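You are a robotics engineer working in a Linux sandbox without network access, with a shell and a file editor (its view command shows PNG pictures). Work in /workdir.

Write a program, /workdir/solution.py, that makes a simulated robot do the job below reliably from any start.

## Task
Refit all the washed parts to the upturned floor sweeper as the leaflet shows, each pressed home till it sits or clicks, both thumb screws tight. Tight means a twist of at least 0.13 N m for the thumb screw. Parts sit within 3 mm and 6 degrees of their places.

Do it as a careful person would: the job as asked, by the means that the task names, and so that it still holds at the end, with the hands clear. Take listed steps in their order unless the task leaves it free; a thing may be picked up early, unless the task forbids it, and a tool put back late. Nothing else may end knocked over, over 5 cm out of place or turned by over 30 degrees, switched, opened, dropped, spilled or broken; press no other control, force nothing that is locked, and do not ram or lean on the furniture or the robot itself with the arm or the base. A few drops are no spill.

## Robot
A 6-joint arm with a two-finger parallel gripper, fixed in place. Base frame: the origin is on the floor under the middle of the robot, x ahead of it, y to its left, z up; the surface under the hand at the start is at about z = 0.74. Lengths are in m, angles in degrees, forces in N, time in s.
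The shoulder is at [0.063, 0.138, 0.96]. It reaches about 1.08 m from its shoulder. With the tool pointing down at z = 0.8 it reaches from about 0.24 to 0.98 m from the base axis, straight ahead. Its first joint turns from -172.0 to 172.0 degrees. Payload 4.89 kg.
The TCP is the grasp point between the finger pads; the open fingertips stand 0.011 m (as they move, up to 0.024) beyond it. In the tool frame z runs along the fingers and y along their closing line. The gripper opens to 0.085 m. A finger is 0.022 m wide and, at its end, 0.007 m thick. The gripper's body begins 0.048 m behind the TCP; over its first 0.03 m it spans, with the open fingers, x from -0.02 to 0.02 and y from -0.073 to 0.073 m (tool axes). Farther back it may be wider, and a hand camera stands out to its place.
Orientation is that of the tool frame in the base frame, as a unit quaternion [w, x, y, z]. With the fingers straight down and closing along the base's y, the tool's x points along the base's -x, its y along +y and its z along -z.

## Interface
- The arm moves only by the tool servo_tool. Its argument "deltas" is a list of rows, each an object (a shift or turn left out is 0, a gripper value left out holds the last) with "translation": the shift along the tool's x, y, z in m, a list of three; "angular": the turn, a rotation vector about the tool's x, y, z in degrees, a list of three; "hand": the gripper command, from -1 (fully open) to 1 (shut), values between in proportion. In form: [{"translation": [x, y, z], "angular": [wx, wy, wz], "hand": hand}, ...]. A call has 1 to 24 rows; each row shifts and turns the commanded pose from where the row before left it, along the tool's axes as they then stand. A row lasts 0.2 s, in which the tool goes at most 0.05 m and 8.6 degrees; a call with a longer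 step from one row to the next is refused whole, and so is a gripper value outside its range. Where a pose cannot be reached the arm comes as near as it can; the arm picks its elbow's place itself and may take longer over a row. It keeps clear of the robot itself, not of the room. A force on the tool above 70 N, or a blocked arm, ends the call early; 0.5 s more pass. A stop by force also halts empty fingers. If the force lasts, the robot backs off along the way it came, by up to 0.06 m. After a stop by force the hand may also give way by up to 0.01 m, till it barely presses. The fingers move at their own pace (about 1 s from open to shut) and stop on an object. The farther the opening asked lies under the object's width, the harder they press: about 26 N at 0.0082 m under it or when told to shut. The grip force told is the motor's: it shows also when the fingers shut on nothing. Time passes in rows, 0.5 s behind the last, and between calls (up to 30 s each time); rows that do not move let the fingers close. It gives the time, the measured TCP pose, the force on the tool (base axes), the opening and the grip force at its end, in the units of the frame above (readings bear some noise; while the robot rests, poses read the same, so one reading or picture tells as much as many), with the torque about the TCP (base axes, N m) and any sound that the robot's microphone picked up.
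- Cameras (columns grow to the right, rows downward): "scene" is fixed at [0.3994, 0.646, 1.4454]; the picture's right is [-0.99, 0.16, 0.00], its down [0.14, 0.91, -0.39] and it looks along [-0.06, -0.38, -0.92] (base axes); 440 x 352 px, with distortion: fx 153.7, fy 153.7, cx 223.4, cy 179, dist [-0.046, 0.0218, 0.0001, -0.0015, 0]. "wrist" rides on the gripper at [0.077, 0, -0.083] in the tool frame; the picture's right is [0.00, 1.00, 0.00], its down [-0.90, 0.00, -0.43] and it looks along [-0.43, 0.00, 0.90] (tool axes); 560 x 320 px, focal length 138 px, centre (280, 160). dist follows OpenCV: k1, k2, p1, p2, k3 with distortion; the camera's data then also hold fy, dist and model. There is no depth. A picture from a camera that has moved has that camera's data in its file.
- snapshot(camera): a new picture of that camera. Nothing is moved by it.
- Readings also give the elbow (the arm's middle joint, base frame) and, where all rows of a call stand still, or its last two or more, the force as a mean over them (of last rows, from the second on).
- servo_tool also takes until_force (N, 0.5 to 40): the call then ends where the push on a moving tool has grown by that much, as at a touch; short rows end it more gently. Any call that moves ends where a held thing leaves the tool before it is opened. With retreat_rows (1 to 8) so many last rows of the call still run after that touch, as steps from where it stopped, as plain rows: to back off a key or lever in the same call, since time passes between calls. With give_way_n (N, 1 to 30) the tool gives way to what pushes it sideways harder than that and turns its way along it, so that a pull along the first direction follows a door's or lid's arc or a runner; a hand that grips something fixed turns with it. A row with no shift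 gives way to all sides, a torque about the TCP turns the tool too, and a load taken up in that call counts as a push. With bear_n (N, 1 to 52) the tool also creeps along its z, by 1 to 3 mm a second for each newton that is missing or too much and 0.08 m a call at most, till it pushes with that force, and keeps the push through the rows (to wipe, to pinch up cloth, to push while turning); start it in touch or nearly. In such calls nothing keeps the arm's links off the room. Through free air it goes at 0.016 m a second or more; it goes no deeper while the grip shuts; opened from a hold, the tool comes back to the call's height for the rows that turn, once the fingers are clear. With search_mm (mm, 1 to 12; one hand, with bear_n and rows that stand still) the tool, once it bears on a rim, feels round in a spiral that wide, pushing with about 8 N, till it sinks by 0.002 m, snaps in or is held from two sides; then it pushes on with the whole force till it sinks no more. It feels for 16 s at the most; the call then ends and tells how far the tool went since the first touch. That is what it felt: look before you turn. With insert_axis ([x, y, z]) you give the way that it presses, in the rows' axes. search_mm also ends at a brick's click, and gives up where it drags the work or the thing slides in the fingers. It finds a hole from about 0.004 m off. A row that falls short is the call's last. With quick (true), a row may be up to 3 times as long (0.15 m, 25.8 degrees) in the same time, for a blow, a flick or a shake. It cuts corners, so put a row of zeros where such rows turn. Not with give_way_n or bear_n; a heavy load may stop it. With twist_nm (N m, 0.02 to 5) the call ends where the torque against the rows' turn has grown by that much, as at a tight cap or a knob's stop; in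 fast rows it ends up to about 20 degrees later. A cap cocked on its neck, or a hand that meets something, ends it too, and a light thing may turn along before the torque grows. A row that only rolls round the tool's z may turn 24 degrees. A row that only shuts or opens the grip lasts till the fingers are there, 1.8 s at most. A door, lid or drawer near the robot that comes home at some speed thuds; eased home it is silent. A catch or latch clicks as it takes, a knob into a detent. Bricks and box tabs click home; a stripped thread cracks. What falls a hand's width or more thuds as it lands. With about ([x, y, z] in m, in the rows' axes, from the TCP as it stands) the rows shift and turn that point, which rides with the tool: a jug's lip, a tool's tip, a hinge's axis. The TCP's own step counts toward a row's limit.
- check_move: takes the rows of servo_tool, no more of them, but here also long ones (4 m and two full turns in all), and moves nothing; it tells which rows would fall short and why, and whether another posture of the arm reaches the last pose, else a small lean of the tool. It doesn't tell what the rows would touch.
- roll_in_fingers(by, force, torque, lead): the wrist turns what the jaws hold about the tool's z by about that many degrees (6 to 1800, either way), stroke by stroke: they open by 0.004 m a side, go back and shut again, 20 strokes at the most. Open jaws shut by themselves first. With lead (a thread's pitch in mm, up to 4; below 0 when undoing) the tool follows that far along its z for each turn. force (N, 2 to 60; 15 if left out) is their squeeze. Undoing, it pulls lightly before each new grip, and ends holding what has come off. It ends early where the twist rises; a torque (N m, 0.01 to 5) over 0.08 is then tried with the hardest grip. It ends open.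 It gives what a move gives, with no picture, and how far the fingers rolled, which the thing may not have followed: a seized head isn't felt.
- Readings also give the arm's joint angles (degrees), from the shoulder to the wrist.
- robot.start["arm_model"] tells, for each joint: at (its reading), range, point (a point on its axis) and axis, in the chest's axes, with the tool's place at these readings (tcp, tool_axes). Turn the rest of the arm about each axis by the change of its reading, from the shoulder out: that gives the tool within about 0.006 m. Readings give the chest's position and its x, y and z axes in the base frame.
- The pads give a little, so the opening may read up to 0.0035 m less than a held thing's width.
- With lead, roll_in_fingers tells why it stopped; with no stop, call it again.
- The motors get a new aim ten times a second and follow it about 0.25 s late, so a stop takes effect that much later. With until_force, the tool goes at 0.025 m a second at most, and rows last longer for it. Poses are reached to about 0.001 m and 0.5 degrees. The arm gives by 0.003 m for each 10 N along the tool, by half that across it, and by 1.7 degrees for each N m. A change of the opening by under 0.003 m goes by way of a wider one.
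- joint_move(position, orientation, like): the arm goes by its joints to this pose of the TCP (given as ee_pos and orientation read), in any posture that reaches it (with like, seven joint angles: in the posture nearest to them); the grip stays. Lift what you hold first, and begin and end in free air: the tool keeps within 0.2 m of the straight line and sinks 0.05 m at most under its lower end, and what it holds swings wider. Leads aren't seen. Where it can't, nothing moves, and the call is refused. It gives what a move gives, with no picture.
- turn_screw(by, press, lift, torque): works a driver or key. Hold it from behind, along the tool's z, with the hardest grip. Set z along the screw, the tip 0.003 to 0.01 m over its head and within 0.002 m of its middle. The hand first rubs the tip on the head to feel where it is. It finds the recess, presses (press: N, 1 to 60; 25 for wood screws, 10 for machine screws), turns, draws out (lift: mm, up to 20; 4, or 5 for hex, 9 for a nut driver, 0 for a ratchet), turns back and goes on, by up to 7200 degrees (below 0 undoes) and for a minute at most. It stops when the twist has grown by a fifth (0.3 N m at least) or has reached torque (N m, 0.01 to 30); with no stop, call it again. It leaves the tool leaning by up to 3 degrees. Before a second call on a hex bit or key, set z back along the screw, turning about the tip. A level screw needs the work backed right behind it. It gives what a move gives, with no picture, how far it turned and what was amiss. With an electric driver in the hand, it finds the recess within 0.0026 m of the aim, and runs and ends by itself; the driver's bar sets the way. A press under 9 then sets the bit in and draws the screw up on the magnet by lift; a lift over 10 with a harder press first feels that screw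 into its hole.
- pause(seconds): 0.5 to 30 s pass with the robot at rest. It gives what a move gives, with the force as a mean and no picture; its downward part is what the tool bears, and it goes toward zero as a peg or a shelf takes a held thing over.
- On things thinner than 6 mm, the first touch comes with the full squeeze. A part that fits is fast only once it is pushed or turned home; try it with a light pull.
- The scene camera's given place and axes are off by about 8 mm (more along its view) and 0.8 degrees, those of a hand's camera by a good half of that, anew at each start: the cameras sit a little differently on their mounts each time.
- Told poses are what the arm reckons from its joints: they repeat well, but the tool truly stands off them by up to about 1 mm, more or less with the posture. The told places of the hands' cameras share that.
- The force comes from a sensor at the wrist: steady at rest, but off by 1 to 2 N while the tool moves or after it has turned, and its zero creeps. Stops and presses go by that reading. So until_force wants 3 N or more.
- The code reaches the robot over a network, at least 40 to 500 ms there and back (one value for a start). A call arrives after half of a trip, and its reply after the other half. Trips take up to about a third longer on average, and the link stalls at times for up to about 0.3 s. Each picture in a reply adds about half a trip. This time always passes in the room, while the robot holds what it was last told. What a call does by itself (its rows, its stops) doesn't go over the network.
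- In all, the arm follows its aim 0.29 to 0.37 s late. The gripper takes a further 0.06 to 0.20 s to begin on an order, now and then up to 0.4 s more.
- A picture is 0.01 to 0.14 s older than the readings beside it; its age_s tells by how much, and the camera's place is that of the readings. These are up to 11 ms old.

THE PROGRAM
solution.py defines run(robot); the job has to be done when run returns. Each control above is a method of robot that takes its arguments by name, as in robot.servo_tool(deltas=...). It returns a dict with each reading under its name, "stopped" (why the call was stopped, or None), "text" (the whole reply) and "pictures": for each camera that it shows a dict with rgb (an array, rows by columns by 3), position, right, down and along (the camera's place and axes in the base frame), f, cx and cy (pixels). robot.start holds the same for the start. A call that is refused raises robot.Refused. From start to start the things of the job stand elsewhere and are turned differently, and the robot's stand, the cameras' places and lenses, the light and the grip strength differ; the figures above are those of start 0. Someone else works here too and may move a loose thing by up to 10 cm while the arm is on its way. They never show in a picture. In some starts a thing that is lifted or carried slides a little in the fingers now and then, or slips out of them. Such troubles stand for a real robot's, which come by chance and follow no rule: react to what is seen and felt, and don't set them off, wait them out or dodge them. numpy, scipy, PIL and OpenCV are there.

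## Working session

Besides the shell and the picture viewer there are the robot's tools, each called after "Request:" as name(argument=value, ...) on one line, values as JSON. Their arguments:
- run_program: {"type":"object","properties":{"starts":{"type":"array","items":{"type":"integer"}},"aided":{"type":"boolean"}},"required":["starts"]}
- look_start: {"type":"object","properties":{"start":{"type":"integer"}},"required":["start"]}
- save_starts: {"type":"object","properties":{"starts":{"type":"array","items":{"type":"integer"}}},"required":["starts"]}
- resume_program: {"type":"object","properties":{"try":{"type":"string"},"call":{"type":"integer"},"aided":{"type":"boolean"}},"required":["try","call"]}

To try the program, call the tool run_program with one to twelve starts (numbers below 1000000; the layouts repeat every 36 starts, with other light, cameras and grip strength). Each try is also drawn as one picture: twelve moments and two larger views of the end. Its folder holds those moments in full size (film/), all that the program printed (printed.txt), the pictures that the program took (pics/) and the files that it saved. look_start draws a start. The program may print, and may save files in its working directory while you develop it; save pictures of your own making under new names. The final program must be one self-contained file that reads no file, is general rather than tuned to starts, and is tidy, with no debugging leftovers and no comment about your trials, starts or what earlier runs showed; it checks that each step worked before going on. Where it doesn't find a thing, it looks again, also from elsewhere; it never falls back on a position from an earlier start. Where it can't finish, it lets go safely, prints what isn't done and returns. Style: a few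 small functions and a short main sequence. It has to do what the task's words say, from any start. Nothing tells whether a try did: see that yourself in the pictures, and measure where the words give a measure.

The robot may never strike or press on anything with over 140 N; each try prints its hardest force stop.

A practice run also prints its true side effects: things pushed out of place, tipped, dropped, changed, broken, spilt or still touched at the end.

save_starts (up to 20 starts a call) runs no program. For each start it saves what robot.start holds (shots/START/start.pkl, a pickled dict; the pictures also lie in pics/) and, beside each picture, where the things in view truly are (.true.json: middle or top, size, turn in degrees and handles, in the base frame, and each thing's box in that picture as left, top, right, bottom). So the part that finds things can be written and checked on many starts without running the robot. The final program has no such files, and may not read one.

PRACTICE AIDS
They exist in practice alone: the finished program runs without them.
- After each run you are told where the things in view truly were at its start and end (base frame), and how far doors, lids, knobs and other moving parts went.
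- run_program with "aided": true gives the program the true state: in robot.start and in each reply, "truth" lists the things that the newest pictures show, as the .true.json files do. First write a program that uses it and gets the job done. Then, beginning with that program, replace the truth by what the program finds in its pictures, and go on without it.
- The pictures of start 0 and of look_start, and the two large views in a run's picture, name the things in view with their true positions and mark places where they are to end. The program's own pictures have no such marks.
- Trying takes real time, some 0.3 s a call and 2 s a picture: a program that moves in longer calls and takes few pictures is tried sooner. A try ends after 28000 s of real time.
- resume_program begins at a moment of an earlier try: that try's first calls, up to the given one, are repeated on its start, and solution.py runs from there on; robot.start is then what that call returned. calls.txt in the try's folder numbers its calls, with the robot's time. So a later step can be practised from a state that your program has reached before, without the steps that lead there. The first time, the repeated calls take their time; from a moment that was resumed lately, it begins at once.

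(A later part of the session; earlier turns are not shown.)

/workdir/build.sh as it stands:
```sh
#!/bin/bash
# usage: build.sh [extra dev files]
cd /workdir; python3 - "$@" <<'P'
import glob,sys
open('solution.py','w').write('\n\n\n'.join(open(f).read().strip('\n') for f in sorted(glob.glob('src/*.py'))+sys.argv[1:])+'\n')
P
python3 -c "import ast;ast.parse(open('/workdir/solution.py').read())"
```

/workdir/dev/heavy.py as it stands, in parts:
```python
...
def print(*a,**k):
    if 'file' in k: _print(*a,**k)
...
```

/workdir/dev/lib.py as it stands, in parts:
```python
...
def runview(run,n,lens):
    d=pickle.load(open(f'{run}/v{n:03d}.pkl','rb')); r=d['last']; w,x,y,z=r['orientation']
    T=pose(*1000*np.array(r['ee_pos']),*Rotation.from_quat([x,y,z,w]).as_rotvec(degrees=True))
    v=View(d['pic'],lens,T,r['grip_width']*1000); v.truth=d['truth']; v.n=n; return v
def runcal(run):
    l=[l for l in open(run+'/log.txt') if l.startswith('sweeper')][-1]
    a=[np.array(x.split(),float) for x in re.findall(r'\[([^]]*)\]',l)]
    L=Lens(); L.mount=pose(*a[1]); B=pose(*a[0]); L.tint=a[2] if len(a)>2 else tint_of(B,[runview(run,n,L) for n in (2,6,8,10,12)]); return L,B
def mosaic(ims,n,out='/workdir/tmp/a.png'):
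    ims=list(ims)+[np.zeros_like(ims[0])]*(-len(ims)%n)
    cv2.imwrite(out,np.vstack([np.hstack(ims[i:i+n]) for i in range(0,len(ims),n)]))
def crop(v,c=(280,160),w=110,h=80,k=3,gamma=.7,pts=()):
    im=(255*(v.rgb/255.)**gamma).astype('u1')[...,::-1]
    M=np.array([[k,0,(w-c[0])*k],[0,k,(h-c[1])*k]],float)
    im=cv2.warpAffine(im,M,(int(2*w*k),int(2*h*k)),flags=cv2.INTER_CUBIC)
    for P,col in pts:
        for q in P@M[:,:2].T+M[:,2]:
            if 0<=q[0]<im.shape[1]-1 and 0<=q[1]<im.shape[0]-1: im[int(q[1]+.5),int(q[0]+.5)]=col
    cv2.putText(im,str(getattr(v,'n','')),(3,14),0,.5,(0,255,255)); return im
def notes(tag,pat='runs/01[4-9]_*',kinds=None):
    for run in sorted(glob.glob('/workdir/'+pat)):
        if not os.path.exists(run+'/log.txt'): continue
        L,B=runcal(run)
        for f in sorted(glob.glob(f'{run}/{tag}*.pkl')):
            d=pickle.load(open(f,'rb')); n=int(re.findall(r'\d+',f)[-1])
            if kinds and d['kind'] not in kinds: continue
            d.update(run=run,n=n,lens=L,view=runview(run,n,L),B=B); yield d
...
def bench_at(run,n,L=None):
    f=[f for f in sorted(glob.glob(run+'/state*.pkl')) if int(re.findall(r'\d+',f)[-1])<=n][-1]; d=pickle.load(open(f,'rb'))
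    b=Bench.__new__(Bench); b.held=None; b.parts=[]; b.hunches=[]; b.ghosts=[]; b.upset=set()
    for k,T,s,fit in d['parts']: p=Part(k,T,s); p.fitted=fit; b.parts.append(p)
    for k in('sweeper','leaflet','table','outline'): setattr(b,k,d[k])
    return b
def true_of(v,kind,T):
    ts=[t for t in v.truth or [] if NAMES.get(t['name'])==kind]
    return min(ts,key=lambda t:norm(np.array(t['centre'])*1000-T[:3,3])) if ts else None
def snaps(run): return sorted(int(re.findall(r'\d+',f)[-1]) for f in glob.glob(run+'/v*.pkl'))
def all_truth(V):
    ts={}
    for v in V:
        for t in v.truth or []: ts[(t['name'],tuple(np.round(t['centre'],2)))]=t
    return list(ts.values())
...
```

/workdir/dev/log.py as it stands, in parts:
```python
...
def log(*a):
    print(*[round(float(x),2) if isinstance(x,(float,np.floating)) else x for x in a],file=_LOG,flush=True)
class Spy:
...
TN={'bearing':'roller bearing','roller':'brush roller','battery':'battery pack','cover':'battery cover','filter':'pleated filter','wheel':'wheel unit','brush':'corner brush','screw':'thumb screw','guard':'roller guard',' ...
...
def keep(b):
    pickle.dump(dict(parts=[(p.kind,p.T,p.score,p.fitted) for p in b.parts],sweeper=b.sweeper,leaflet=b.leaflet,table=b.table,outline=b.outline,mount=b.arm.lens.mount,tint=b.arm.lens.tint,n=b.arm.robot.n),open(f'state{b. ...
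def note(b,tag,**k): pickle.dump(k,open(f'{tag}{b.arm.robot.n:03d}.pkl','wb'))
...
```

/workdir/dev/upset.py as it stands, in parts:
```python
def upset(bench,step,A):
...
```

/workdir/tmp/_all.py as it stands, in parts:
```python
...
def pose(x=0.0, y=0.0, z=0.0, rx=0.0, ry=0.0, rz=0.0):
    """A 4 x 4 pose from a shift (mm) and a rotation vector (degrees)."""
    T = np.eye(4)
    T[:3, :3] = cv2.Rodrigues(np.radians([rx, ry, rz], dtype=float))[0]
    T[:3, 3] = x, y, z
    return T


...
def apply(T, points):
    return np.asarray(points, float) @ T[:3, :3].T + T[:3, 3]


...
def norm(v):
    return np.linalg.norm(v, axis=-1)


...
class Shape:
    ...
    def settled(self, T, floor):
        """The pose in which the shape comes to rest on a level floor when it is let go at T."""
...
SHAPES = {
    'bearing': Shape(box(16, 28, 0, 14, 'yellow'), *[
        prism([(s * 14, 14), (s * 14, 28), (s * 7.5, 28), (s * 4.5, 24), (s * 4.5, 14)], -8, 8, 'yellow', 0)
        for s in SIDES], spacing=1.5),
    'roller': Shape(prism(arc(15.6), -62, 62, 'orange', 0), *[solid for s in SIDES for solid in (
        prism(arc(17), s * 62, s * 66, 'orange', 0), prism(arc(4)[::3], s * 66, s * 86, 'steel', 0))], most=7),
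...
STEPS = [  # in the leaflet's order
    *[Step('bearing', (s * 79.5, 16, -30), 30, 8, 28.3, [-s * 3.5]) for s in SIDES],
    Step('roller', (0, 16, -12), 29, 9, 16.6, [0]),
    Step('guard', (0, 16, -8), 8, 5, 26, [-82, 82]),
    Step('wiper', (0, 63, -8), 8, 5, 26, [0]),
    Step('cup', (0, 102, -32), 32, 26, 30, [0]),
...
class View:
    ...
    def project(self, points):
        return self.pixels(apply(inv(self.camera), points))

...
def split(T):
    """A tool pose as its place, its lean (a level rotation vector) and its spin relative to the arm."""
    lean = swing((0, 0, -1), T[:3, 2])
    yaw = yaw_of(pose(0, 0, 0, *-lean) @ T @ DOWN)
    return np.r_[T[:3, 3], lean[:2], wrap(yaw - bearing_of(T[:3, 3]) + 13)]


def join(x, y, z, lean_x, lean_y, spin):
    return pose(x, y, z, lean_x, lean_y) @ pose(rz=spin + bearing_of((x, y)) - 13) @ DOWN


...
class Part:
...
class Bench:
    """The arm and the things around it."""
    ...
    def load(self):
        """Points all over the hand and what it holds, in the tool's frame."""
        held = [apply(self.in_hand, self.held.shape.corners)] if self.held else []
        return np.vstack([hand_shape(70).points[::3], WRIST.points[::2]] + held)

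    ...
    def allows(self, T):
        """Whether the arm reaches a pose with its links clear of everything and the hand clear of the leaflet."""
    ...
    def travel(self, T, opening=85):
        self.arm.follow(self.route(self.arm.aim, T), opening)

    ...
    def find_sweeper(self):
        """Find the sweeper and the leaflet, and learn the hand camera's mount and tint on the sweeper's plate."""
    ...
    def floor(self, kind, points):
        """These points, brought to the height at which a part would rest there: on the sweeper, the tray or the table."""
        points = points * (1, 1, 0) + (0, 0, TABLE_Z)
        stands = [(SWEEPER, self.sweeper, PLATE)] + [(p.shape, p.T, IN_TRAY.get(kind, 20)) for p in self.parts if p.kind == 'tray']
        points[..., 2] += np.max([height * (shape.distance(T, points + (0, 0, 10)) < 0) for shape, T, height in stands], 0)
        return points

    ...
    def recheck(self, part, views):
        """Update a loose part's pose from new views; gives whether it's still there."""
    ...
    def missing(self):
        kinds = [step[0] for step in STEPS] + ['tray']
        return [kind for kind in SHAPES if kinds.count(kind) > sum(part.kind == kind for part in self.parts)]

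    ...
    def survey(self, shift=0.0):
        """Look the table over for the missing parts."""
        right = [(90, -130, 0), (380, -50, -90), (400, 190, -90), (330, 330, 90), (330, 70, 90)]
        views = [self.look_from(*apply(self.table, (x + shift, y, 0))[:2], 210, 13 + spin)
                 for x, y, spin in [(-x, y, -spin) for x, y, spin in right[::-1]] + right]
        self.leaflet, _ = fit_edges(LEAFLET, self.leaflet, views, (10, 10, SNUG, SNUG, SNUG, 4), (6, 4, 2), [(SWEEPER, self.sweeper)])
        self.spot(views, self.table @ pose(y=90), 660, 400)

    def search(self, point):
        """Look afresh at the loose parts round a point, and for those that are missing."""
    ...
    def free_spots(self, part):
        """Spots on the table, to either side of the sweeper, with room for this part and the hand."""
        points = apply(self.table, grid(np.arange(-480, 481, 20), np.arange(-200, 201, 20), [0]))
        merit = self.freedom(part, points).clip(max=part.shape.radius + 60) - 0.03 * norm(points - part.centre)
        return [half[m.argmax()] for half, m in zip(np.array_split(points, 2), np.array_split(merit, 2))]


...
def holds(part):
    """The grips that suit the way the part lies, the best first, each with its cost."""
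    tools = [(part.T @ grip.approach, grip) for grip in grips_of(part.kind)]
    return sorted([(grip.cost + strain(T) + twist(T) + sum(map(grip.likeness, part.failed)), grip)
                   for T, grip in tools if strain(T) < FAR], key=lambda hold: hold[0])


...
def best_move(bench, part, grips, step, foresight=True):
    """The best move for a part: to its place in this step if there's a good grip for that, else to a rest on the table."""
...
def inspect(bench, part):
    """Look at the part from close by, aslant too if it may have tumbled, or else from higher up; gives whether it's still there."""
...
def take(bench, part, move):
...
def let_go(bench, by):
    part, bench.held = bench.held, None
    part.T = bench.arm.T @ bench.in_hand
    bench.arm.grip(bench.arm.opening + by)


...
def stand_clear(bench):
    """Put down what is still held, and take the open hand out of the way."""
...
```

View /workdir/tmp/a.png

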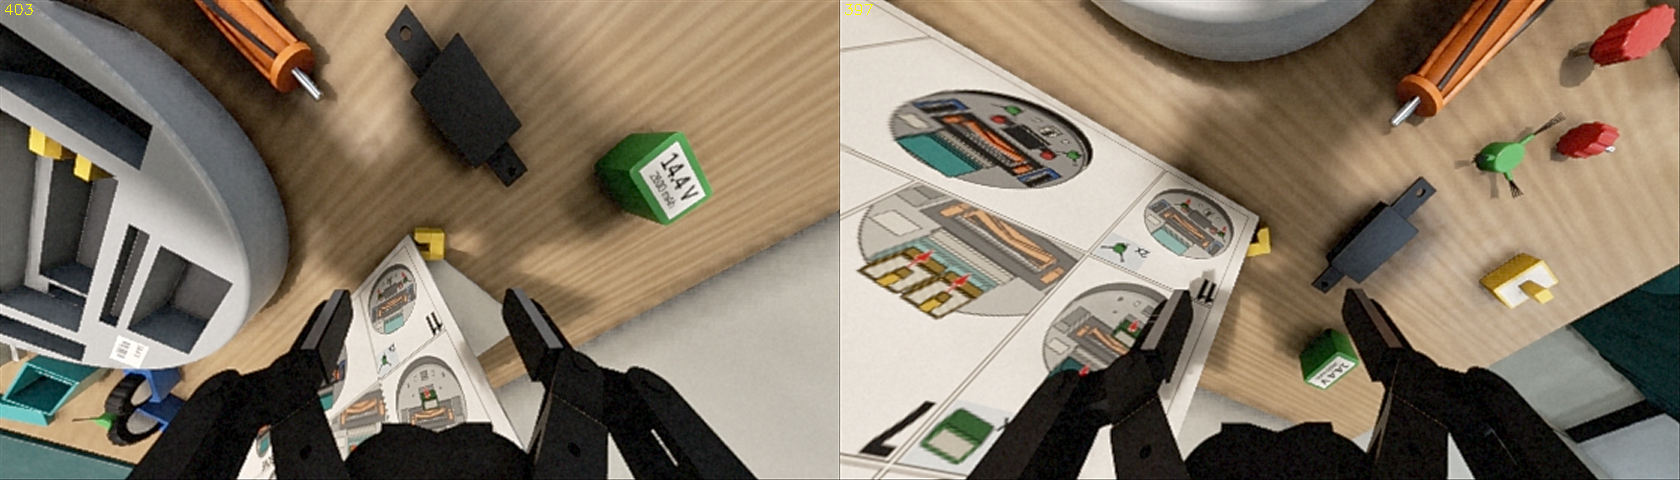

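```bash
cd /workdir && ./ev 026_start82 wiper 1,200 | grep -v "uf" | cut -c1-150 | head -48; for r in runs/026_*; do echo -n "$(grep -c 'left the tool' $r/log.txt) "; done
```

```text
recheck wiper 1.06 [0.67 0.08 -0. 0. -0. -0.03] TRUE [-0.3 -0.4 13] yaw -0.1 tilt 0 foot -62
grip wiper 0.06 True [0. -0. 38 0. -0. 180] [0. 63 -8. 0. 0. 180]
 #205 18 p [630 392 876] w 0.0 DROP: left the tool 
TROUBLE it slipped out of the fingers
recheck wiper 0.74 [-0.35 -8.95 -0. 0. -0. -1.56] TRUE [-0.5 -10 5.] yaw 4.1 tilt 103 foot -6
recheck wiper 0.64 [-0.5 -0.74 0. -0. 0. -0.89] TRUE [0.2 -9.5 5.] yaw 5.0 tilt 103 foot -6
grip wiper 127 False [0. -0. 38 0. -0. 180] [848 26 740 0. 0. 135]
TROUBLE the fingers missed it
recheck wiper 0.47 [0.46 -0.78 0. 0. 0. -0.73] TRUE [-0.2 -8.7 5.] yaw 5.7 tilt 103 foot -6
recheck wiper 0.53 [-0.25 0.84 -0. 0. -0. 1.37] TRUE [-0.2 -9.5 5.] yaw 4.3 tilt 103 foot -6
grip wiper 128 False [-0. 0. 38 0. -0. 0.] [848 26 740 0. 0. -45]
TROUBLE the fingers missed it
recheck wiper 0.38 [-0.02 -0.68 0. -0. 0. -1.29] TRUE [0. -8.9 5.] yaw 5.6 tilt 103 foot -6
recheck wiper 0.32 [-0.19 0.03 -0. -0. 0. 0.17] TRUE [0.2 -8.9 5.] yaw 5.5 tilt 103 foot -6
recheck wiper 0.36 [-0.17 -0.35 0. 0. -0. -0.22] TRUE [0.2 -8.5 5.] yaw 5.9 tilt 103 foot -6
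grip wiper 160 False [0. -0. 38 0. -0. 180] [848 26 740 0. 0. 135]
TROUBLE the fingers missed it
recheck wiper 0.23 [-0.33 0.46 9.74 -0.16 -1.23 1.49] TRUE [0.2 -9. -4.8] yaw 4.4 tilt 103 foot -6
found 0 wiper 0.75 [726 976 740 -0. 0. 135] TRUE [-342 466 67] yaw -0.6 tilt 103 foot -6
recheck wiper 0.61 [0.02 -5.15 0. -0. -0. -1.27] TRUE [-352 463 67] yaw 0.6 tilt 103 foot -6
TROUBLE there is no way to hold it
recheck wiper 0.72 [-42 4.23 -0. 0. 0. -0.51] TRUE [-314 456 67] yaw 1.1 tilt 103 foot -6
recheck wiper 0.63 [-0.24 -1.72 0. -0. -0. -2.6] TRUE [-334 443 67] yaw 3.7 tilt 103 foot -6
TROUBLE there is no way to hold it
recheck wiper 0.63 [-0.21 1.77 -0. 0. 0. 2.49] TRUE [-314 456 67] yaw 1.2 tilt 103 foot -6
recheck wiper 0.63 [-0.13 -4.7 0. -0. -0. 1.08] TRUE [-305 466 67] yaw 0.2 tilt 103 foot -6
TROUBLE there is no way to hold it
recheck wiper 0.65 [0.03 5. -0. 0. -0. -0.82] TRUE [-312 457 67] yaw 1.0 tilt 103 foot -6
recheck wiper 0.64 [0.17 -4.33 0. -0. 0. 0.38] TRUE [-309 463 67] yaw 0.6 tilt 103 foot -6
TROUBLE there is no way to hold it
recheck wiper 0.6 [0.02 4.06 -0. 0. -0. -0.34] TRUE [-312 457 67] yaw 0.9 tilt 103 foot -6
recheck wiper 0.62 [0.2 -3.79 0. 0. 0. 0.82] TRUE [-305 465 67] yaw 0.1 tilt 103 foot -6
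TROUBLE there is no way to hold it
recheck wiper 0.64 [0.06 4.07 -0. -0. -0. -0.42] TRUE [-309 459 67] yaw 0.5 tilt 103 foot -6
recheck wiper 0.64 [-0.12 -1.74 0. -0. -0. -2.85] TRUE [-331 445 67] yaw 3.4 tilt 103 foot -6
TROUBLE there is no way to hold it
recheck wiper 0.63 [-0.25 0.96 -0. 0. 0. 2.04] TRUE [-315 455 67] yaw 1.3 tilt 103 foot -6
recheck wiper 0.63 [-0.16 -0.86 0. -0. -0. -1.83] TRUE [-329 446 67] yaw 3.2 tilt 103 foot -6
TROUBLE there is no way to hold it
recheck wiper 0.64 [-0.23 0.75 -0. 0. 0. 2.04] TRUE [-313 457 67] yaw 1.1 tilt 103 foot -6
recheck wiper 0.61 [-0.05 -3.48 0. -0. -0. 0.82] TRUE [-306 465 67] yaw 0.3 tilt 103 foot -6
TROUBLE there is no way to hold it
recheck wiper 0.72 [-42 4.13 -0. 0. -0. -0.06] TRUE [-265 460 67] yaw 0.4 tilt 103 foot -6
recheck wiper 0.6 [-0.87 0.34 0. -0. 0. 0.2] TRUE [-262 461 67] yaw 0.2 tilt 103 foot -6
TROUBLE there is no way to hold it
recheck wiper 0.64 [0.03 -0.11 0. 0. -0. -0.82] TRUE [-269 457 67] yaw 1.0 tilt 103 foot -6
recheck wiper 0.67 [27 -4.53 0. 0. 0. 1.09] TRUE [-288 467 67] yaw -0.1 tilt 103 foot -6
TROUBLE there is no way to hold it
8 5 4 8 3 12 3 14 
```

```bash
cd /workdir && ./py - <<'P'
from dev.lib import *
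run='runs/026_start82'
L,B=runcal(run)
ns=[n for n in snaps(run) if 205<n<226]
ims=[]
for n in ns[-6:]:
    v=runview(run,n,L)
    t=true_of(v,'wiper',np.eye(4))
    if t: c=np.array(t['centre'])*1000
    ims.append(crop(v,v.project(c[None])[0],110,80,2,gamma=1))
mosaic(ims,3)
P
```

```text
(no output)
```

View /workdir/tmp/a.png

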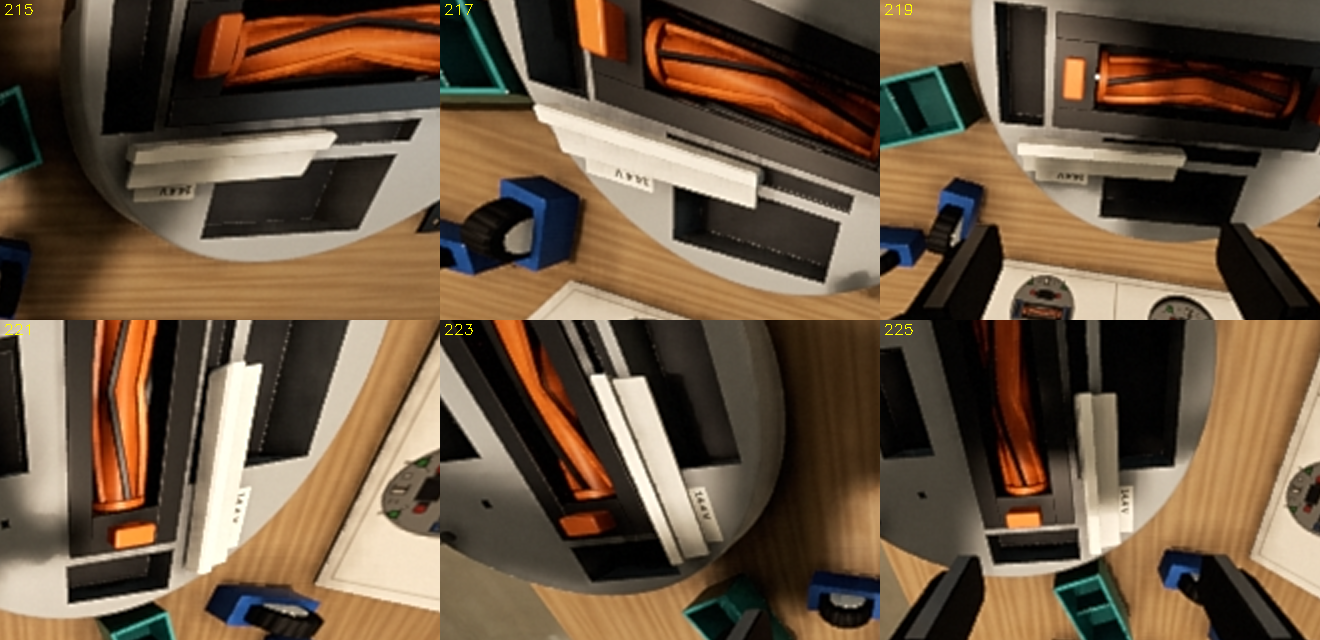

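```bash
cd /workdir && cat dev/t_odd.py dev/t_odd2.py dev/v_odd.py
```

```text
from dev.lib import *
# the close looks at parts that did not simply stand upright on the table
def cases(kinds=None,pat='runs/0[12]*'):
  out=[]
  for run in sorted(glob.glob(pat)):
    if not glob.glob(run+'/close*') or not any(l.startswith('sweeper') for l in open(run+'/log.txt')): continue
    seen=[]
    for d in notes('close',run,kinds):
        v=d['view']; k=d['kind']; n=d['n']
        V=[runview(run,m,d['lens']) for m in snaps(run) if d.get('first',n-3)<=m<n]+[v]
        ts=[t for t in all_truth(V) if NAMES.get(t['name'])==k]
        t=min(ts,key=lambda t:norm(np.array(t['centre'])*1000-d['T'][:3,3]),default=None)
        if not t or len(V)<2 or norm(np.array(t['centre'])*1000-d['T'][:3,3])>45: continue
        c=np.array(t['centre'])*1000
        if any(norm(c-s)<2 for s in seen): continue
        seen.append(c)
        if (t['tilt']<3 or k=='roller') and t['foot_top_z'][0]<.765: continue
        out.append((run,n,k,d['T'],[x.n for x in V],t))
  return out
if __name__=='__main__':
    C=cases(); pickle.dump(C,open('tmp/odd.pkl','wb'))
    from collections import Counter
    print(Counter(c[2] for c in C))
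from dev.lib import *
C=[c for c in pickle.load(open('tmp/odd.pkl','rb')) if c[2] in sys.argv[2:] or len(sys.argv)<3][int(sys.argv[1])::2]
bad=0;t0=time.time()
for run,n,k,T,ns,t in C:
    L,_=runcal(run); V=[runview(run,m,L) for m in ns]
    b=bench_at(run,n); me=min([p for p in b.parts if p.kind==k and not p.fitted],key=lambda p:norm(p.T[:3,3]-T[:3,3]),default=Part(k,T))
    me.T=T; b.upset={k}; b.recheck(me,V); e,y,tt=err(me,[t])
    if norm(e)>4 or abs(tt)>12: bad+=1; print(run[5:].replace('start',''),n,k,f"{me.score:.2f} e{norm(e):.0f} tilt {t['tilt']+tt:.0f} true {t['tilt']} z {t['centre'][2]}")
print(bad,'of',len(C),round((time.time()-t0)/len(C),1),'s')
from dev.lib import *
C=pickle.load(open('tmp/odd.pkl','rb')); ims=[]
for a in sys.argv[1:]:
    r,n=a.split(':'); r=r.replace('_','_start')
    run,n,k,T,ns,t=[c for c in C if c[0].endswith(r) and c[1]==int(n)][0]
    L,_=runcal(run)
    for m in ns:
        v=runview(run,m,L); w=60 if SHAPES[k].reach>45 else 30
        ims.append(crop(v,v.project(np.array(t['centre'])*1000),w,w,120/w))
mosaic(ims,6)
```

```bash
cd /workdir && cat > dev/collect.py <<'E'
def run(robot):
    robot=Spy(robot); bench=Bench(robot); rng=robot.rng; arm=bench.arm
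    bench.find_sweeper(); bench.survey(); log('missing',bench.missing())
    parts=[p for p in bench.parts if p.kind not in('tray','roller')]
    seen=set(); parts=[p for p in parts if p.kind in('bearing','brush') or not(p.kind in seen or seen.add(p.kind))]
    rng.shuffle(parts); on=0
    for part in parts:
        step=[s for s in STEPS if s.kind==part.kind][0]
        try:
            bench.upset.clear()
            if part not in bench.parts or not inspect(bench,part): continue
            take(bench,part,best_move(bench,part,holds(part),step,False))
            onto=part.kind in('wiper','caster','cover') and rng.random()<.6 or on<2 and rng.random()<.25; on+=onto
            spot=apply(bench.sweeper,[*rng.uniform(-80,80,2),0]) if onto else min(bench.free_spots(part),key=lambda s:norm(s-part.centre))
            lean=pose(rz=rng.uniform(0,360))[:2,0]*rng.uniform(15,45)
            T=join(*spot[:2],spot[2]+part.shape.reach*.6+(45 if onto else rng.uniform(70,110)),*lean,split(arm.T)[5].clip(-120,120))
            if not bench.allows(T): T=join(*T[:3,3],0,0,split(T)[5])
            bench.travel(T,None)
            let_go(bench,12); part.T=part.shape.settled(part.T,spot[2])
            bench.upset.add(part.kind)
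            note(bench,'lost',kind=part.kind,T=part.T); keep(bench)
            bench.search(part.centre)
            ts=[np.array(t['centre'])*1000 for t in robot.truth if t['name']==TN[part.kind]]
            me=min([p for p in bench.parts if p.kind==part.kind],key=lambda p:norm(p.centre-part.centre),default=None)
            if ts:
                c=min(ts,key=lambda c:norm(c-part.centre))
                if me is None or norm(me.centre-c)>30: me=Part(part.kind,pose(*bench.floor(part.kind,c))); bench.parts.append(me); log('NOTFOUND',part.kind)
            if me:
                keep(bench); r=bench.recheck; bench.recheck=lambda *a:True
                try: inspect(bench,me)
                finally: del bench.recheck
        except (Trouble,AttributeError) as t:
            log('TROUBLE',t); stand_clear(bench)
DROP=0
E
bash build.sh dev/log.py dev/collect.py
```

```text
(no output)
```

Request:
run_program(starts=[1,4,7,10,13,16,19,22,25,28], aided=true)

```text
start 1: the program ran to its end; ended at 1200 s after 409 calls; force stops 0; side effects: none; picture: runs/027_start1/film.png
truly, at the start (base frame, m): floor sweeper body middle [0.394, 0.401, 0.776], turned -43.0 degrees; roller bearing middle [0.447, 0.856, 0.754], turned 102.0 degrees; roller bearing middle [0.364, 0.823, 0.754], turned 119.0 degrees; brush roller middle [0.16, 0.556, 0.762], turned -45.0 degrees; battery pack middle [0.329, 0.889, 0.758], turned -120.0 degrees; battery cover middle [0.228, 0.605, 0.747], turned -51.0 degrees; pleated filter middle [0.709, 0.109, 0.757], turned 124.0 degrees; pleated filter middle [0.038, 0.662, 0.757], turned -46.0 degrees; wheel unit middle [0.724, 0.3, 0.769], turned -42.0 degrees; corner brush middle [0.228, 0.864, 0.751], turned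 -46.0 degrees; thumb screw middle [0.238, 0.74, 0.756], turned -120.0 degrees; wheel unit middle [0.789, 0.423, 0.769], turned -54.0 degrees; corner brush middle [0.898, 0.302, 0.751], turned -103.0 degrees; thumb screw middle [0.262, 0.656, 0.756], turned -117.0 degrees; roller guard middle [0.601, 0.083, 0.753], turned 127.0 degrees; wiper strip middle [0.567, 0.231, 0.753], turned -44.0 degrees
truly, at the end (base frame, m): floor sweeper body middle [0.394, 0.401, 0.776], turned -43.0 degrees; roller bearing middle [0.216, 0.613, 0.754], turned 124.0 degrees; roller bearing middle [0.119, 0.797, 0.754], turned 137.0 degrees; brush roller middle [0.16, 0.556, 0.762], turned -45.0 degrees; battery pack middle [0.298, 0.626, 0.758], turned -165.0 degrees; battery cover middle [0.367, 0.466, 0.808], turned -71.0 degrees; pleated filter middle [0.773, 0.122, 0.757], turned 127.0 degrees; pleated filter middle [0.038, 0.662, 0.757], turned -46.0 degrees; wheel unit middle [0.836, 0.233, 0.769], turned -50.0 degrees; corner brush middle [0.081, 0.639, 0.752], turned -20.0 degrees; thumb screw middle [0.238, 0.74, 0.756], turned -120.0 degrees; wheel unit middle [0.789, 0.423, 0.769], turned -54.0 degrees; corner brush middle [0.83, 0.343, 0.751], turned -100.0 degrees; thumb screw middle [0.177, 0.739, 0.752], turned 140.0 degrees; roller guard middle [0.637, 0.064, 0.753], turned 120.0 degrees; wiper strip middle [0.427, 0.385, 0.803], turned -21.0 degrees

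start 4: the program ran to its end; ended at 1216 s after 409 calls; force stops 0; side effects: none; picture: runs/027_start4/film.png
truly, at the start (base frame, m): floor sweeper body middle [0.446, 0.343, 0.776], turned -43.0 degrees; roller bearing middle [0.273, 0.459, 0.754], turned -124.0 degrees; roller bearing middle [0.343, 0.665, 0.754], turned 29.0 degrees; brush roller middle [0.175, 0.463, 0.762], turned -49.0 degrees; battery pack middle [0.381, 0.59, 0.758], turned -33.0 degrees; battery cover middle [0.35, 0.758, 0.747], turned -138.0 degrees; pleated filter middle [0.739, 0.139, 0.757], turned 131.0 degrees; pleated filter middle [0.233, 0.677, 0.757], turned 171.0 degrees; wheel unit middle [0.713, 0.077, 0.769], turned 45.0 degrees; corner brush middle [0.27, 0.559, 0.751], turned -28.0 degrees; thumb screw middle [0.312, 0.479, 0.756], turned 26.0 degrees; wheel unit middle [0.724, 0.283, 0.769], turned -154.0 degrees; corner brush middle [0.801, -0.002, 0.751], turned -56.0 degrees; thumb screw middle [0.337, 0.185, 0.756], turned 78.0 degrees; roller guard middle [0.54, 0.036, 0.753], turned -45.0 degrees; wiper strip middle [0.605, 0.093, 0.753], turned 143.0 degrees
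truly, at the end (base frame, m): floor sweeper body middle [0.438, 0.349, 0.776], turned -42.0 degrees; roller bearing middle [0.299, 0.514, 0.748], turned 142.0 degrees; roller bearing middle [0.121, 0.602, 0.754], turned -92.0 degrees; brush roller middle [0.175, 0.463, 0.762], turned -49.0 degrees; battery pack middle [0.008, 0.609, 0.758], turned -32.0 degrees; battery cover middle [0.503, 0.365, 0.814], turned -118.0 degrees; pleated filter middle [0.463, 0.345, 0.786], turned 72.0 degrees; pleated filter middle [0.233, 0.677, 0.757], turned 171.0 degrees; wheel unit middle [0.421, 0.384, 0.818], turned 84.0 degrees; corner brush middle [0.276, 0.794, 0.751], turned -21.0 degrees; thumb screw middle [0.312, 0.479, 0.756], turned 26.0 degrees; wheel unit middle [0.724, 0.283, 0.769], turned -154.0 degrees; corner brush middle [0.749, 0.105, 0.751], turned -23.0 degrees; thumb screw middle [0.143, 0.613, 0.749], turned 88.0 degrees; roller guard middle [0.545, 0.092, 0.753], turned -39.0 degrees; wiper strip middle [0.707, 0.031, 0.745], turned 163.0 degrees

start 7: the program ran to its end; ended at 1056 s after 420 calls; force stops 0; side effects: none; picture: runs/027_start7/film.png
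truly, at the start (base frame, m): floor sweeper body middle [0.504, 0.484, 0.776], turned -39.0 degrees; roller bearing middle [0.332, 0.751, 0.754], turned 139.0 degrees; roller bearing middle [0.424, 0.784, 0.754], turned 109.0 degrees; brush roller middle [0.235, 0.622, 0.762], turned -46.0 degrees; battery pack middle [0.375, 0.827, 0.758], turned -169.0 degrees; battery cover middle [0.394, 0.664, 0.747], turned 46.0 degrees; pleated filter middle [0.915, 0.364, 0.757], turned 140.0 degrees; pleated filter middle [0.124, 0.745, 0.757], turned 103.0 degrees; wheel unit middle [0.731, 0.24, 0.769], turned 138.0 degrees; corner brush middle [0.295, 0.699, 0.751], turned -49.0 degrees; thumb screw middle [0.395, 0.962, 0.756], turned 137.0 degrees; wheel unit middle [0.736, 0.397, 0.769], turned -38.0 degrees; corner brush middle [0.81, 0.316, 0.751], turned -24.0 degrees; thumb screw middle [0.196, 0.869, 0.756], turned 122.0 degrees; roller guard middle [0.634, 0.188, 0.753], turned -52.0 degrees; wiper strip middle [0.788, 0.153, 0.753], turned 45.0 degrees
truly, at the end (base frame, m): floor sweeper body middle [0.504, 0.484, 0.776], turned -39.0 degrees; roller bearing middle [0.398, 0.738, 0.754], turned 136.0 degrees; roller bearing middle [0.32, 0.887, 0.748], turned 124.0 degrees; brush roller middle [0.235, 0.622, 0.762], turned -46.0 degrees; battery pack middle [0.258, 0.805, 0.758], turned -161.0 degrees; battery cover middle [0.573, 0.446, 0.809], turned 25.0 degrees; pleated filter middle [0.915, 0.364, 0.757], turned 140.0 degrees; pleated filter middle [0.117, 0.765, 0.757], turned 120.0 degrees; wheel unit middle [0.732, 0.24, 0.77], turned 138.0 degrees; corner brush middle [0.287, 0.758, 0.751], turned -60.0 degrees; thumb screw middle [0.395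, 0.645, 0.752], turned 78.0 degrees; wheel unit middle [0.828, 0.143, 0.769], turned -67.0 degrees; corner brush middle [0.862, 0.373, 0.752], turned 83.0 degrees; thumb screw middle [0.196, 0.869, 0.756], turned 122.0 degrees; roller guard middle [0.686, 0.113, 0.753], turned -76.0 degrees; wiper strip middle [0.496, 0.514, 0.807], turned 84.0 degrees

start 10: the program ran to its end; ended at 868 s after 357 calls; force stops 0; side effects: none; picture: runs/027_start10/film.png
truly, at the start (base frame, m): floor sweeper body middle [0.551, 0.395, 0.776], turned -46.0 degrees; roller bearing middle [0.254, 0.734, 0.754], turned -178.0 degrees; roller bearing middle [0.415, 0.736, 0.754], turned -69.0 degrees; brush roller middle [0.305, 0.56, 0.762], turned -45.0 degrees; battery pack middle [0.494, 0.804, 0.758], turned -165.0 degrees; battery cover middle [0.47, 0.597, 0.747], turned -133.0 degrees; pleated filter middle [0.801, 0.171, 0.757], turned 31.0 degrees; pleated filter middle [0.298, 0.678, 0.757], turned -23.0 degrees; wheel unit middle [0.908, 0.349, 0.769], turned 45.0 degrees; corner brush middle [0.342, 0.778, 0.751], turned -164.0 degrees; thumb screw middle [0.444, 0.674, 0.756], turned 66.0 degrees; wheel unit middle [0.815, 0.377, 0.769], turned -60.0 degrees; corner brush middle [1.022, 0.321, 0.751], turned 65.0 degrees; thumb screw middle [0.313, 0.417, 0.756], turned 118.0 degrees; roller guard middle [0.689, 0.13, 0.753], turned -45.0 degrees; wiper strip middle [0.863, 0.056, 0.753], turned 121.0 degrees
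truly, at the end (base frame, m): floor sweeper body middle [0.551, 0.395, 0.776], turned -46.0 degrees; roller bearing middle [0.164, 0.742, 0.754], turned 118.0 degrees; roller bearing middle [0.558, 0.668, 0.754], turned -53.0 degrees; brush roller middle [0.305, 0.56, 0.762], turned -45.0 degrees; battery pack middle [0.152, 0.685, 0.758], turned -162.0 degrees; battery cover middle [0.47, 0.597, 0.747], turned -133.0 degrees; pleated filter middle [0.801, 0.171, 0.757], turned 31.0 degrees; pleated filter middle [0.345, 0.671, 0.757], turned 14.0 degrees; wheel unit middle [0.869, 0.037, 0.759], turned 25.0 degrees; corner brush middle [0.368, 0.761, 0.751], turned 171.0 degrees; thumb screw middle [0.518, 0.721, 0.756], turned 160.0 degrees; wheel unit middle [0.815, 0.377, 0.769], turned -60.0 degrees; thumb screw middle [0.313, 0.417, 0.756], turned 118.0 degrees; roller guard middle [0.547, 0.356, 0.815], turned -29.0 degrees; wiper strip middle [0.885, 0.069, 0.746], turned 121.0 degrees; front caster middle [0.569, 0.397, 0.777], turned 160.0 degrees

start 13: the program ran to its end; ended at 1090 s after 413 calls; force stops 0; side effects: none; picture: runs/027_start13/film.png
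truly, at the start (base frame, m): floor sweeper body middle [0.324, 0.393, 0.776], turned 46.0 degrees; roller bearing middle [0.292, 0.662, 0.754], turned -61.0 degrees; roller bearing middle [0.231, 0.664, 0.754], turned 79.0 degrees; brush roller middle [0.082, 0.555, 0.762], turned -47.0 degrees; battery pack middle [0.241, 0.773, 0.758], turned 121.0 degrees; battery cover middle [0.169, 0.583, 0.747], turned -42.0 degrees; pleated filter middle [0.713, 0.089, 0.757], turned -110.0 degrees; pleated filter middle [0.026, 0.758, 0.757], turned 147.0 degrees; wheel unit middle [0.664, 0.394, 0.769], turned -23.0 degrees; corner brush middle [0.109, 0.717, 0.751], turned -22.0 degrees; thumb screw middle [0.261, 0.905, 0.756], turned 132.0 degrees; wheel unit middle [0.526, 0.279, 0.769], turned -100.0 degrees; corner brush middle [0.717, 0.21, 0.751], turned -134.0 degrees; thumb screw middle [-0.052, 0.709, 0.756], turned 27.0 degrees; roller guard middle [0.501, 0.114, 0.753], turned -40.0 degrees; wiper strip middle [0.505, 0.208, 0.753], turned -45.0 degrees
truly, at the end (base frame, m): floor sweeper body middle [0.324, 0.393, 0.776], turned 46.0 degrees; roller bearing middle [0.305, 0.597, 0.754], turned -52.0 degrees; roller bearing middle [0.208, 0.7, 0.748], turned 41.0 degrees; brush roller middle [0.082, 0.555, 0.762], turned -47.0 degrees; battery pack middle [0.15, 0.8, 0.758], turned 129.0 degrees; battery cover middle [0.365, 0.405, 0.809], turned -70.0 degrees; pleated filter middle [0.789, 0.015, 0.757], turned -144.0 degrees; pleated filter middle [0.026, 0.758, 0.757], turned 147.0 degrees; wheel unit middle [0.727, 0.208, 0.769], turned -36.0 degrees; corner brush middle [0.211, 0.551, 0.751], turned 93.0 degrees; thumb screw middle [0.117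, 0.662, 0.756], turned -158.0 degrees; wheel unit middle [0.526, 0.279, 0.769], turned -100.0 degrees; corner brush middle [0.263, 0.489, 0.782], turned -75.0 degrees; thumb screw middle [-0.052, 0.709, 0.756], turned 27.0 degrees; roller guard middle [0.679, 0.059, 0.753], turned -51.0 degrees; wiper strip middle [0.35, 0.517, 0.815], turned -16.0 degrees

start 16: the program ran to its end; ended at 1169 s after 437 calls; force stops 0; side effects: none; picture: runs/027_start16/film.png
truly, at the start (base frame, m): floor sweeper body middle [0.555, 0.003, 0.776], turned -87.0 degrees; roller bearing middle [0.705, 0.2, 0.754], turned 122.0 degrees; roller bearing middle [0.441, 0.435, 0.754], turned -71.0 degrees; brush roller middle [0.556, 0.219, 0.76], turned 176.0 degrees; battery pack middle [0.865, 0.356, 0.758], turned 3.0 degrees; battery cover middle [0.721, 0.283, 0.747], turned 180.0 degrees; pleated filter middle [0.816, -0.455, 0.757], turned -87.0 degrees; pleated filter middle [0.656, 0.443, 0.757], turned 173.0 degrees; wheel unit middle [0.657, -0.214, 0.769], turned 25.0 degrees; corner brush middle [0.595, 0.309, 0.751], turned -85.0 degrees; thumb screw middle [0.548, 0.376, 0.756], turned -56.0 degrees; wheel unit middle [0.683, -0.3, 0.769], turned -105.0 degrees; corner brush middle [0.632, -0.412, 0.751], turned -85.0 degrees; thumb screw middle [0.529, 0.291, 0.756], turned 145.0 degrees; roller guard middle [0.43, -0.329, 0.753], turned -91.0 degrees; wiper strip middle [0.502, -0.271, 0.753], turned -80.0 degrees
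truly, at the end (base frame, m): floor sweeper body middle [0.555, 0.003, 0.776], turned -87.0 degrees; brush roller middle [0.556, 0.219, 0.76], turned 176.0 degrees; pleated filter middle [0.774, -0.372, 0.757], turned -84.0 degrees; pleated filter middle [0.656, 0.443, 0.757], turned 173.0 degrees; wheel unit middle [0.657, -0.214, 0.769], turned 25.0 degrees; corner brush middle [0.574, -0.011, 0.774], turned -131.0 degrees; wheel unit middle [0.577, -0.28, 0.769], turned -105.0 degrees; corner brush middle [0.662, 0.026, 0.795], turned -85.0 degrees; roller guard middle [0.657, -0.45, 0.753], turned -76.0 degrees; wiper strip middle [0.591, -0.049, 0.799], turned -57.0 degrees; front caster middle [0.473, -0.012, 0.823], turned -138.0 degrees; dust cup middle [0.428, -0.37, 0.762], turned -128.0 degrees; dust cup lid middle [0.506, -0.486, 0.746], turned -175.0 degrees; leaflet middle [0.873, -0.027, 0.873], turned -86.0 degrees; roller holder middle [0.444, 0.28, 0.753], turned -90.0 degrees

start 19: the program ran to its end; ended at 1083 s after 410 calls; force stops 0; side effects: none; picture: runs/027_start19/film.png
truly, at the start (base frame, m): floor sweeper body middle [0.359, 0.485, 0.776], turned -47.0 degrees; roller bearing middle [0.277, 0.889, 0.754], turned 169.0 degrees; roller bearing middle [0.285, 0.766, 0.754], turned -159.0 degrees; brush roller middle [0.092, 0.603, 0.762], turned -44.0 degrees; battery pack middle [0.16, 0.912, 0.758], turned -116.0 degrees; battery cover middle [0.131, 0.661, 0.747], turned -45.0 degrees; pleated filter middle [0.859, 0.392, 0.757], turned 85.0 degrees; pleated filter middle [0.057, 0.829, 0.757], turned -49.0 degrees; wheel unit middle [0.613, 0.403, 0.769], turned -93.0 degrees; corner brush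 middle [-0.031, 0.761, 0.751], turned -102.0 degrees; thumb screw middle [0.204, 0.704, 0.756], turned -161.0 degrees; wheel unit middle [0.752, 0.437, 0.769], turned -8.0 degrees; corner brush middle [0.791, 0.291, 0.751], turned -159.0 degrees; thumb screw middle [0.225, 0.649, 0.756], turned -59.0 degrees; roller guard middle [0.51, 0.141, 0.753], turned -48.0 degrees; wiper strip middle [0.528, 0.26, 0.753], turned -45.0 degrees
truly, at the end (base frame, m): floor sweeper body middle [0.359, 0.485, 0.776], turned -47.0 degrees; roller bearing middle [0.125, 0.852, 0.748], turned 104.0 degrees; roller bearing middle [0.138, 0.678, 0.754], turned -126.0 degrees; brush roller middle [0.092, 0.603, 0.762], turned -44.0 degrees; battery pack middle [0.252, 0.906, 0.758], turned -113.0 degrees; battery cover middle [0.377, 0.514, 0.79], turned -50.0 degrees; pleated filter middle [0.639, 0.321, 0.758], turned 81.0 degrees; pleated filter middle [0.054, 0.831, 0.757], turned -44.0 degrees; wheel unit middle [0.613, 0.403, 0.769], turned -93.0 degrees; corner brush middle [-0.009, 0.725, 0.751], turned -67.0 degrees; thumb screw middle [0.22, 0.679, 0.752], turned -114.0 degrees; wheel unit middle [0.334, 0.428, 0.831], turned 24.0 degrees; corner brush middle [0.864, 0.321, 0.751], turned 38.0 degrees; thumb screw middle [0.225, 0.649, 0.756], turned -59.0 degrees; roller guard middle [0.595, 0.156, 0.753], turned -103.0 degrees; wiper strip middle [0.427, 0.554, 0.792], turned -46.0 degrees

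start 22: the program ran to its end; ended at 1023 s after 411 calls; force stops 0; side effects: none; picture: runs/027_start22/film.png
truly, at the start (base frame, m): floor sweeper body middle [0.397, 0.457, 0.776], turned -46.0 degrees; roller bearing middle [0.332, 0.673, 0.754], turned 5.0 degrees; roller bearing middle [0.224, 0.764, 0.754], turned 153.0 degrees; brush roller middle [0.149, 0.594, 0.762], turned -63.0 degrees; battery pack middle [0.323, 0.79, 0.758], turned -175.0 degrees; battery cover middle [0.292, 0.974, 0.747], turned -17.0 degrees; pleated filter middle [0.853, 0.161, 0.757], turned 41.0 degrees; pleated filter middle [0.26, 0.657, 0.757], turned 76.0 degrees; wheel unit middle [0.755, 0.404, 0.769], turned 72.0 degrees; corner brush middle [0.041, 0.811, 0.751], turned -120.0 degrees; thumb screw middle [-0.021, 0.646, 0.756], turned -98.0 degrees; wheel unit middle [0.576, 0.302, 0.769], turned 25.0 degrees; corner brush middle [0.705, 0.335, 0.751], turned -122.0 degrees; thumb screw middle [0.165, 0.752, 0.756], turned 17.0 degrees; roller guard middle [0.524, 0.159, 0.753], turned -38.0 degrees; wiper strip middle [0.562, 0.236, 0.753], turned -47.0 degrees
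truly, at the end (base frame, m): floor sweeper body middle [0.397, 0.457, 0.776], turned -46.0 degrees; roller bearing middle [0.161, 0.81, 0.748], turned -95.0 degrees; roller bearing middle [0.254, 0.793, 0.748], turned 176.0 degrees; brush roller middle [0.149, 0.594, 0.762], turned -63.0 degrees; battery pack middle [0.244, 0.604, 0.758], turned -170.0 degrees; battery cover middle [0.138, 0.76, 0.747], turned 7.0 degrees; pleated filter middle [0.748, 0.166, 0.757], turned 31.0 degrees; pleated filter middle [0.269, 0.715, 0.757], turned 172.0 degrees; wheel unit middle [0.755, 0.404, 0.769], turned 72.0 degrees; corner brush middle [0.004, 0.773, 0.751], turned -120.0 degrees; thumb screw middle [-0.021, 0.646, 0.756], turned -98.0 degrees; wheel unit middle [0.445, 0.432, 0.807], turned -12.0 degrees; corner brush middle [0.73, 0.292, 0.751], turned -54.0 degrees; thumb screw middle [0.156, 0.691, 0.756], turned -34.0 degrees; roller guard middle [0.519, 0.134, 0.753], turned -29.0 degrees; wiper strip middle [0.489, 0.483, 0.815], turned -29.0 degrees

start 25: the program ran to its end; ended at 1143 s after 439 calls; force stops 0; side effects: none; picture: runs/027_start25/film.png
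truly, at the start (base frame, m): floor sweeper body middle [0.537, 0.381, 0.776], turned -45.0 degrees; roller bearing middle [0.358, 0.654, 0.754], turned 35.0 degrees; brush roller middle [0.192, 0.691, 0.757], turned 149.0 degrees; battery pack middle [0.429, 0.614, 0.758], turned 40.0 degrees; battery cover middle [0.361, 0.566, 0.747], turned -38.0 degrees; pleated filter middle [0.761, -0.059, 0.757], turned 50.0 degrees; pleated filter middle [0.412, 0.696, 0.757], turned 50.0 degrees; wheel unit middle [0.881, 0.25, 0.769], turned 41.0 degrees; corner brush middle [0.43, 0.826, 0.751], turned -51.0 degrees; wheel unit middle [0.784, 0.317, 0.769], turned 56.0 degrees; corner brush middle [0.897, 0.401, 0.751], turned 26.0 degrees; roller guard middle [0.66, 0.085, 0.753], turned -51.0 degrees; wiper strip middle [0.674, 0.17, 0.753], turned -48.0 degrees; front caster middle [0.508, 0.635, 0.761], turned -138.0 degrees; dust cup middle [0.717, 0.235, 0.762], turned -35.0 degrees; dust cup lid middle [0.861, 0.129, 0.746], turned 159.0 degrees
truly, at the end (base frame, m):

start 28: the program ran to its end; ended at 1245 s after 441 calls; force stops 0; side effects: none; picture: runs/027_start28/film.png
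truly, at the start (base frame, m): floor sweeper body middle [0.548, 0.412, 0.776], turned -43.0 degrees; roller bearing middle [0.505, 0.719, 0.754], turned 168.0 degrees; roller bearing middle [0.627, 0.822, 0.754], turned 15.0 degrees; brush roller middle [0.309, 0.563, 0.762], turned -45.0 degrees; battery pack middle [0.163, 0.724, 0.758], turned 40.0 degrees; battery cover middle [0.353, 0.619, 0.747], turned -44.0 degrees; pleated filter middle [0.871, 0.124, 0.757], turned -65.0 degrees; pleated filter middle [0.405, 0.783, 0.757], turned 17.0 degrees; wheel unit middle [0.97, 0.318, 0.769], turned 57.0 degrees; corner brush middle [0.565, 0.776, 0.751], turned -175.0 degrees; thumb screw middle [0.29, 0.447, 0.756], turned 116.0 degrees; wheel unit middle [0.773, 0.333, 0.769], turned 46.0 degrees; corner brush middle [1.013, 0.141, 0.751], turned 113.0 degrees; thumb screw middle [0.536, 0.663, 0.756], turned -163.0 degrees; roller guard middle [0.673, 0.129, 0.753], turned -38.0 degrees; wiper strip middle [0.69, 0.212, 0.753], turned -46.0 degrees
truly, at the end (base frame, m): floor sweeper body middle [0.548, 0.412, 0.776], turned -43.0 degrees; roller bearing middle [0.603, 0.454, 0.816], turned 159.0 degrees; roller bearing middle [0.378, 0.701, 0.748], turned -1.0 degrees; brush roller middle [0.309, 0.563, 0.762], turned -45.0 degrees; battery pack middle [0.194, 0.687, 0.758], turned 33.0 degrees; battery cover middle [0.281, 0.741, 0.747], turned -35.0 degrees; pleated filter middle [0.405, 0.783, 0.757], turned 17.0 degrees; wheel unit middle [0.848, 0.265, 0.769], turned 58.0 degrees; corner brush middle [0.329, 0.848, 0.751], turned -156.0 degrees; thumb screw middle [0.407, 0.661, 0.752], turned 158.0 degrees; wheel unit middle [0.773, 0.333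, 0.769], turned 46.0 degrees; corner brush middle [0.854, 0.022, 0.752], turned 110.0 degrees; thumb screw middle [0.536, 0.663, 0.756], turned -163.0 degrees; roller guard middle [0.8, 0.064, 0.761], turned -51.0 degrees; wiper strip middle [0.593, 0.423, 0.797], turned -38.0 degrees; front caster middle [0.491, 0.443, 0.823], turned 93.0 degrees
```

```bash
cd /workdir && grep -c NOTFOUND runs/027_*/log.txt | tr '\n' ' '; grep -h NOTFOUND runs/027_*/log.txt | sort | uniq -c; cat > dev/t_six.py <<'E'
from dev.lib import *
out=[]
for run in sorted(glob.glob('runs/02[6-9]*')+glob.glob('runs/0[3-9]*')):
    if not glob.glob(run+'/close*') or not any(l.startswith('sweeper') for l in open(run+'/log.txt')): continue
    seen=[]
    for d in notes('close',run):
        v=d['view']; k=d['kind']; n=d['n']
        ns=[m for m in snaps(run) if d['first']<m<=n]
        if len(ns)<6: continue
        V=[runview(run,m,d['lens']) for m in ns]
        ts=[t for t in all_truth(V) if NAMES.get(t['name'])==k]
        t=min(ts,key=lambda t:norm(np.array(t['centre'])*1000-d['T'][:3,3]),default=None)
        c=np.array(t['centre'])*1000 if t else apply(d['T'],SHAPES[k].middle)
        if norm((c-d['T'][:3,3])[:2])>45 or any(k==kk and norm(c-s)<(3 if t else 15) for kk,s in seen): continue
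        seen.append((k,c))
        out.append((run,n,k,d['T'],ns,t))
pickle.dump(out,open('tmp/six.pkl','wb'))
from collections import Counter
print(len(out),Counter(c[2] for c in out)); print('no truth',Counter(c[2] for c in out if not c[5])); print('odd',Counter(c[2] for c in out if c[5] and c[5]['tilt']>10))
E
./py dev/t_six.py
cat > dev/t_six2.py <<'E'
from dev.lib import *
C=[(i,c) for i,c in enumerate(pickle.load(open('tmp/six.pkl','rb'))) if c[2] in sys.argv[2:] or str(i) in sys.argv[2:] or len(sys.argv)<3][int(sys.argv[1])::2]
bad=0;t0=time.time();res={}
for i,(run,n,k,T,ns,t) in C:
    L,_=runcal(run); V=[runview(run,m,L) for m in ns]
    b=bench_at(run,n); me=min([p for p in b.parts if p.kind==k and not p.fitted],key=lambda p:norm(p.T[:3,3]-T[:3,3]),default=Part(k,T))
    me.T=T; b.upset={k}; ok=b.recheck(me,V); res[i]=me.T
    if not t: continue
    e,y,tt=err(me,[t])
    if norm(e)>4 or abs(tt)>12 or not ok: bad+=1; print(i,k,f"{me.score:.2f} e{norm(e):.0f} tilt {t['tilt']+tt:.0f} true {t['tilt']} z {t['centre'][2]}",'' if ok else 'LOST')
print(bad,'of',len(C),round((time.time()-t0)/len(C),1),'s'); pickle.dump(res,open(f'tmp/res{sys.argv[1]}.pkl','wb'))
E
time ./two dev/t_six2.py
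```

```text
runs/027_start1/log.txt:2 runs/027_start10/log.txt:0 runs/027_start13/log.txt:0 runs/027_start16/log.txt:0 runs/027_start19/log.txt:2 runs/027_start22/log.txt:0 runs/027_start25/log.txt:3 runs/027_start28/log.txt:1 runs/027_start4/log.txt:2 runs/027_start7/log.txt:1       1 NOTFOUND caster
      4 NOTFOUND cover
      1 NOTFOUND filter
      2 NOTFOUND screw
      3 NOTFOUND wiper
239 Counter({'bearing': 45, 'wheel': 29, 'screw': 23, 'brush': 22, 'cup': 22, 'filter': 19, 'caster': 14, 'cover': 13, 'wiper': 12, 'battery': 12, 'lid': 11, 'guard': 11, 'roller': 6})
no truth Counter({'cup': 18, 'lid': 10, 'caster': 8, 'bearing': 1, 'battery': 1})
odd Counter({'bearing': 21, 'screw': 20, 'wheel': 13, 'brush': 9, 'wiper': 7, 'roller': 6, 'filter': 3, 'cover': 2, 'battery': 1, 'cup': 1, 'caster': 1, 'guard': 1})
Still running in the background as job /tmp/bash_jobs.1000/84704edaf0af (pid 10545).
```

```bash
cd /workdir && cat tmp/s0.txt tmp/s1.txt; ps aux | grep t_six2 | head; cat py
```

```text
agent    10556  0.0  0.1   5260  4144 ?        S    10:44   0:00 /bin/bash ./two dev/t_six2.py
agent    10778  0.0  0.0   4320  2692 ?        S    11:04   0:00 grep t_six2
#!/bin/bash
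PYTHONPATH=$PYTHONPATH:/workdir OMP_NUM_THREADS=1 OPENBLAS_NUM_THREADS=1 exec python3 "$@"
```

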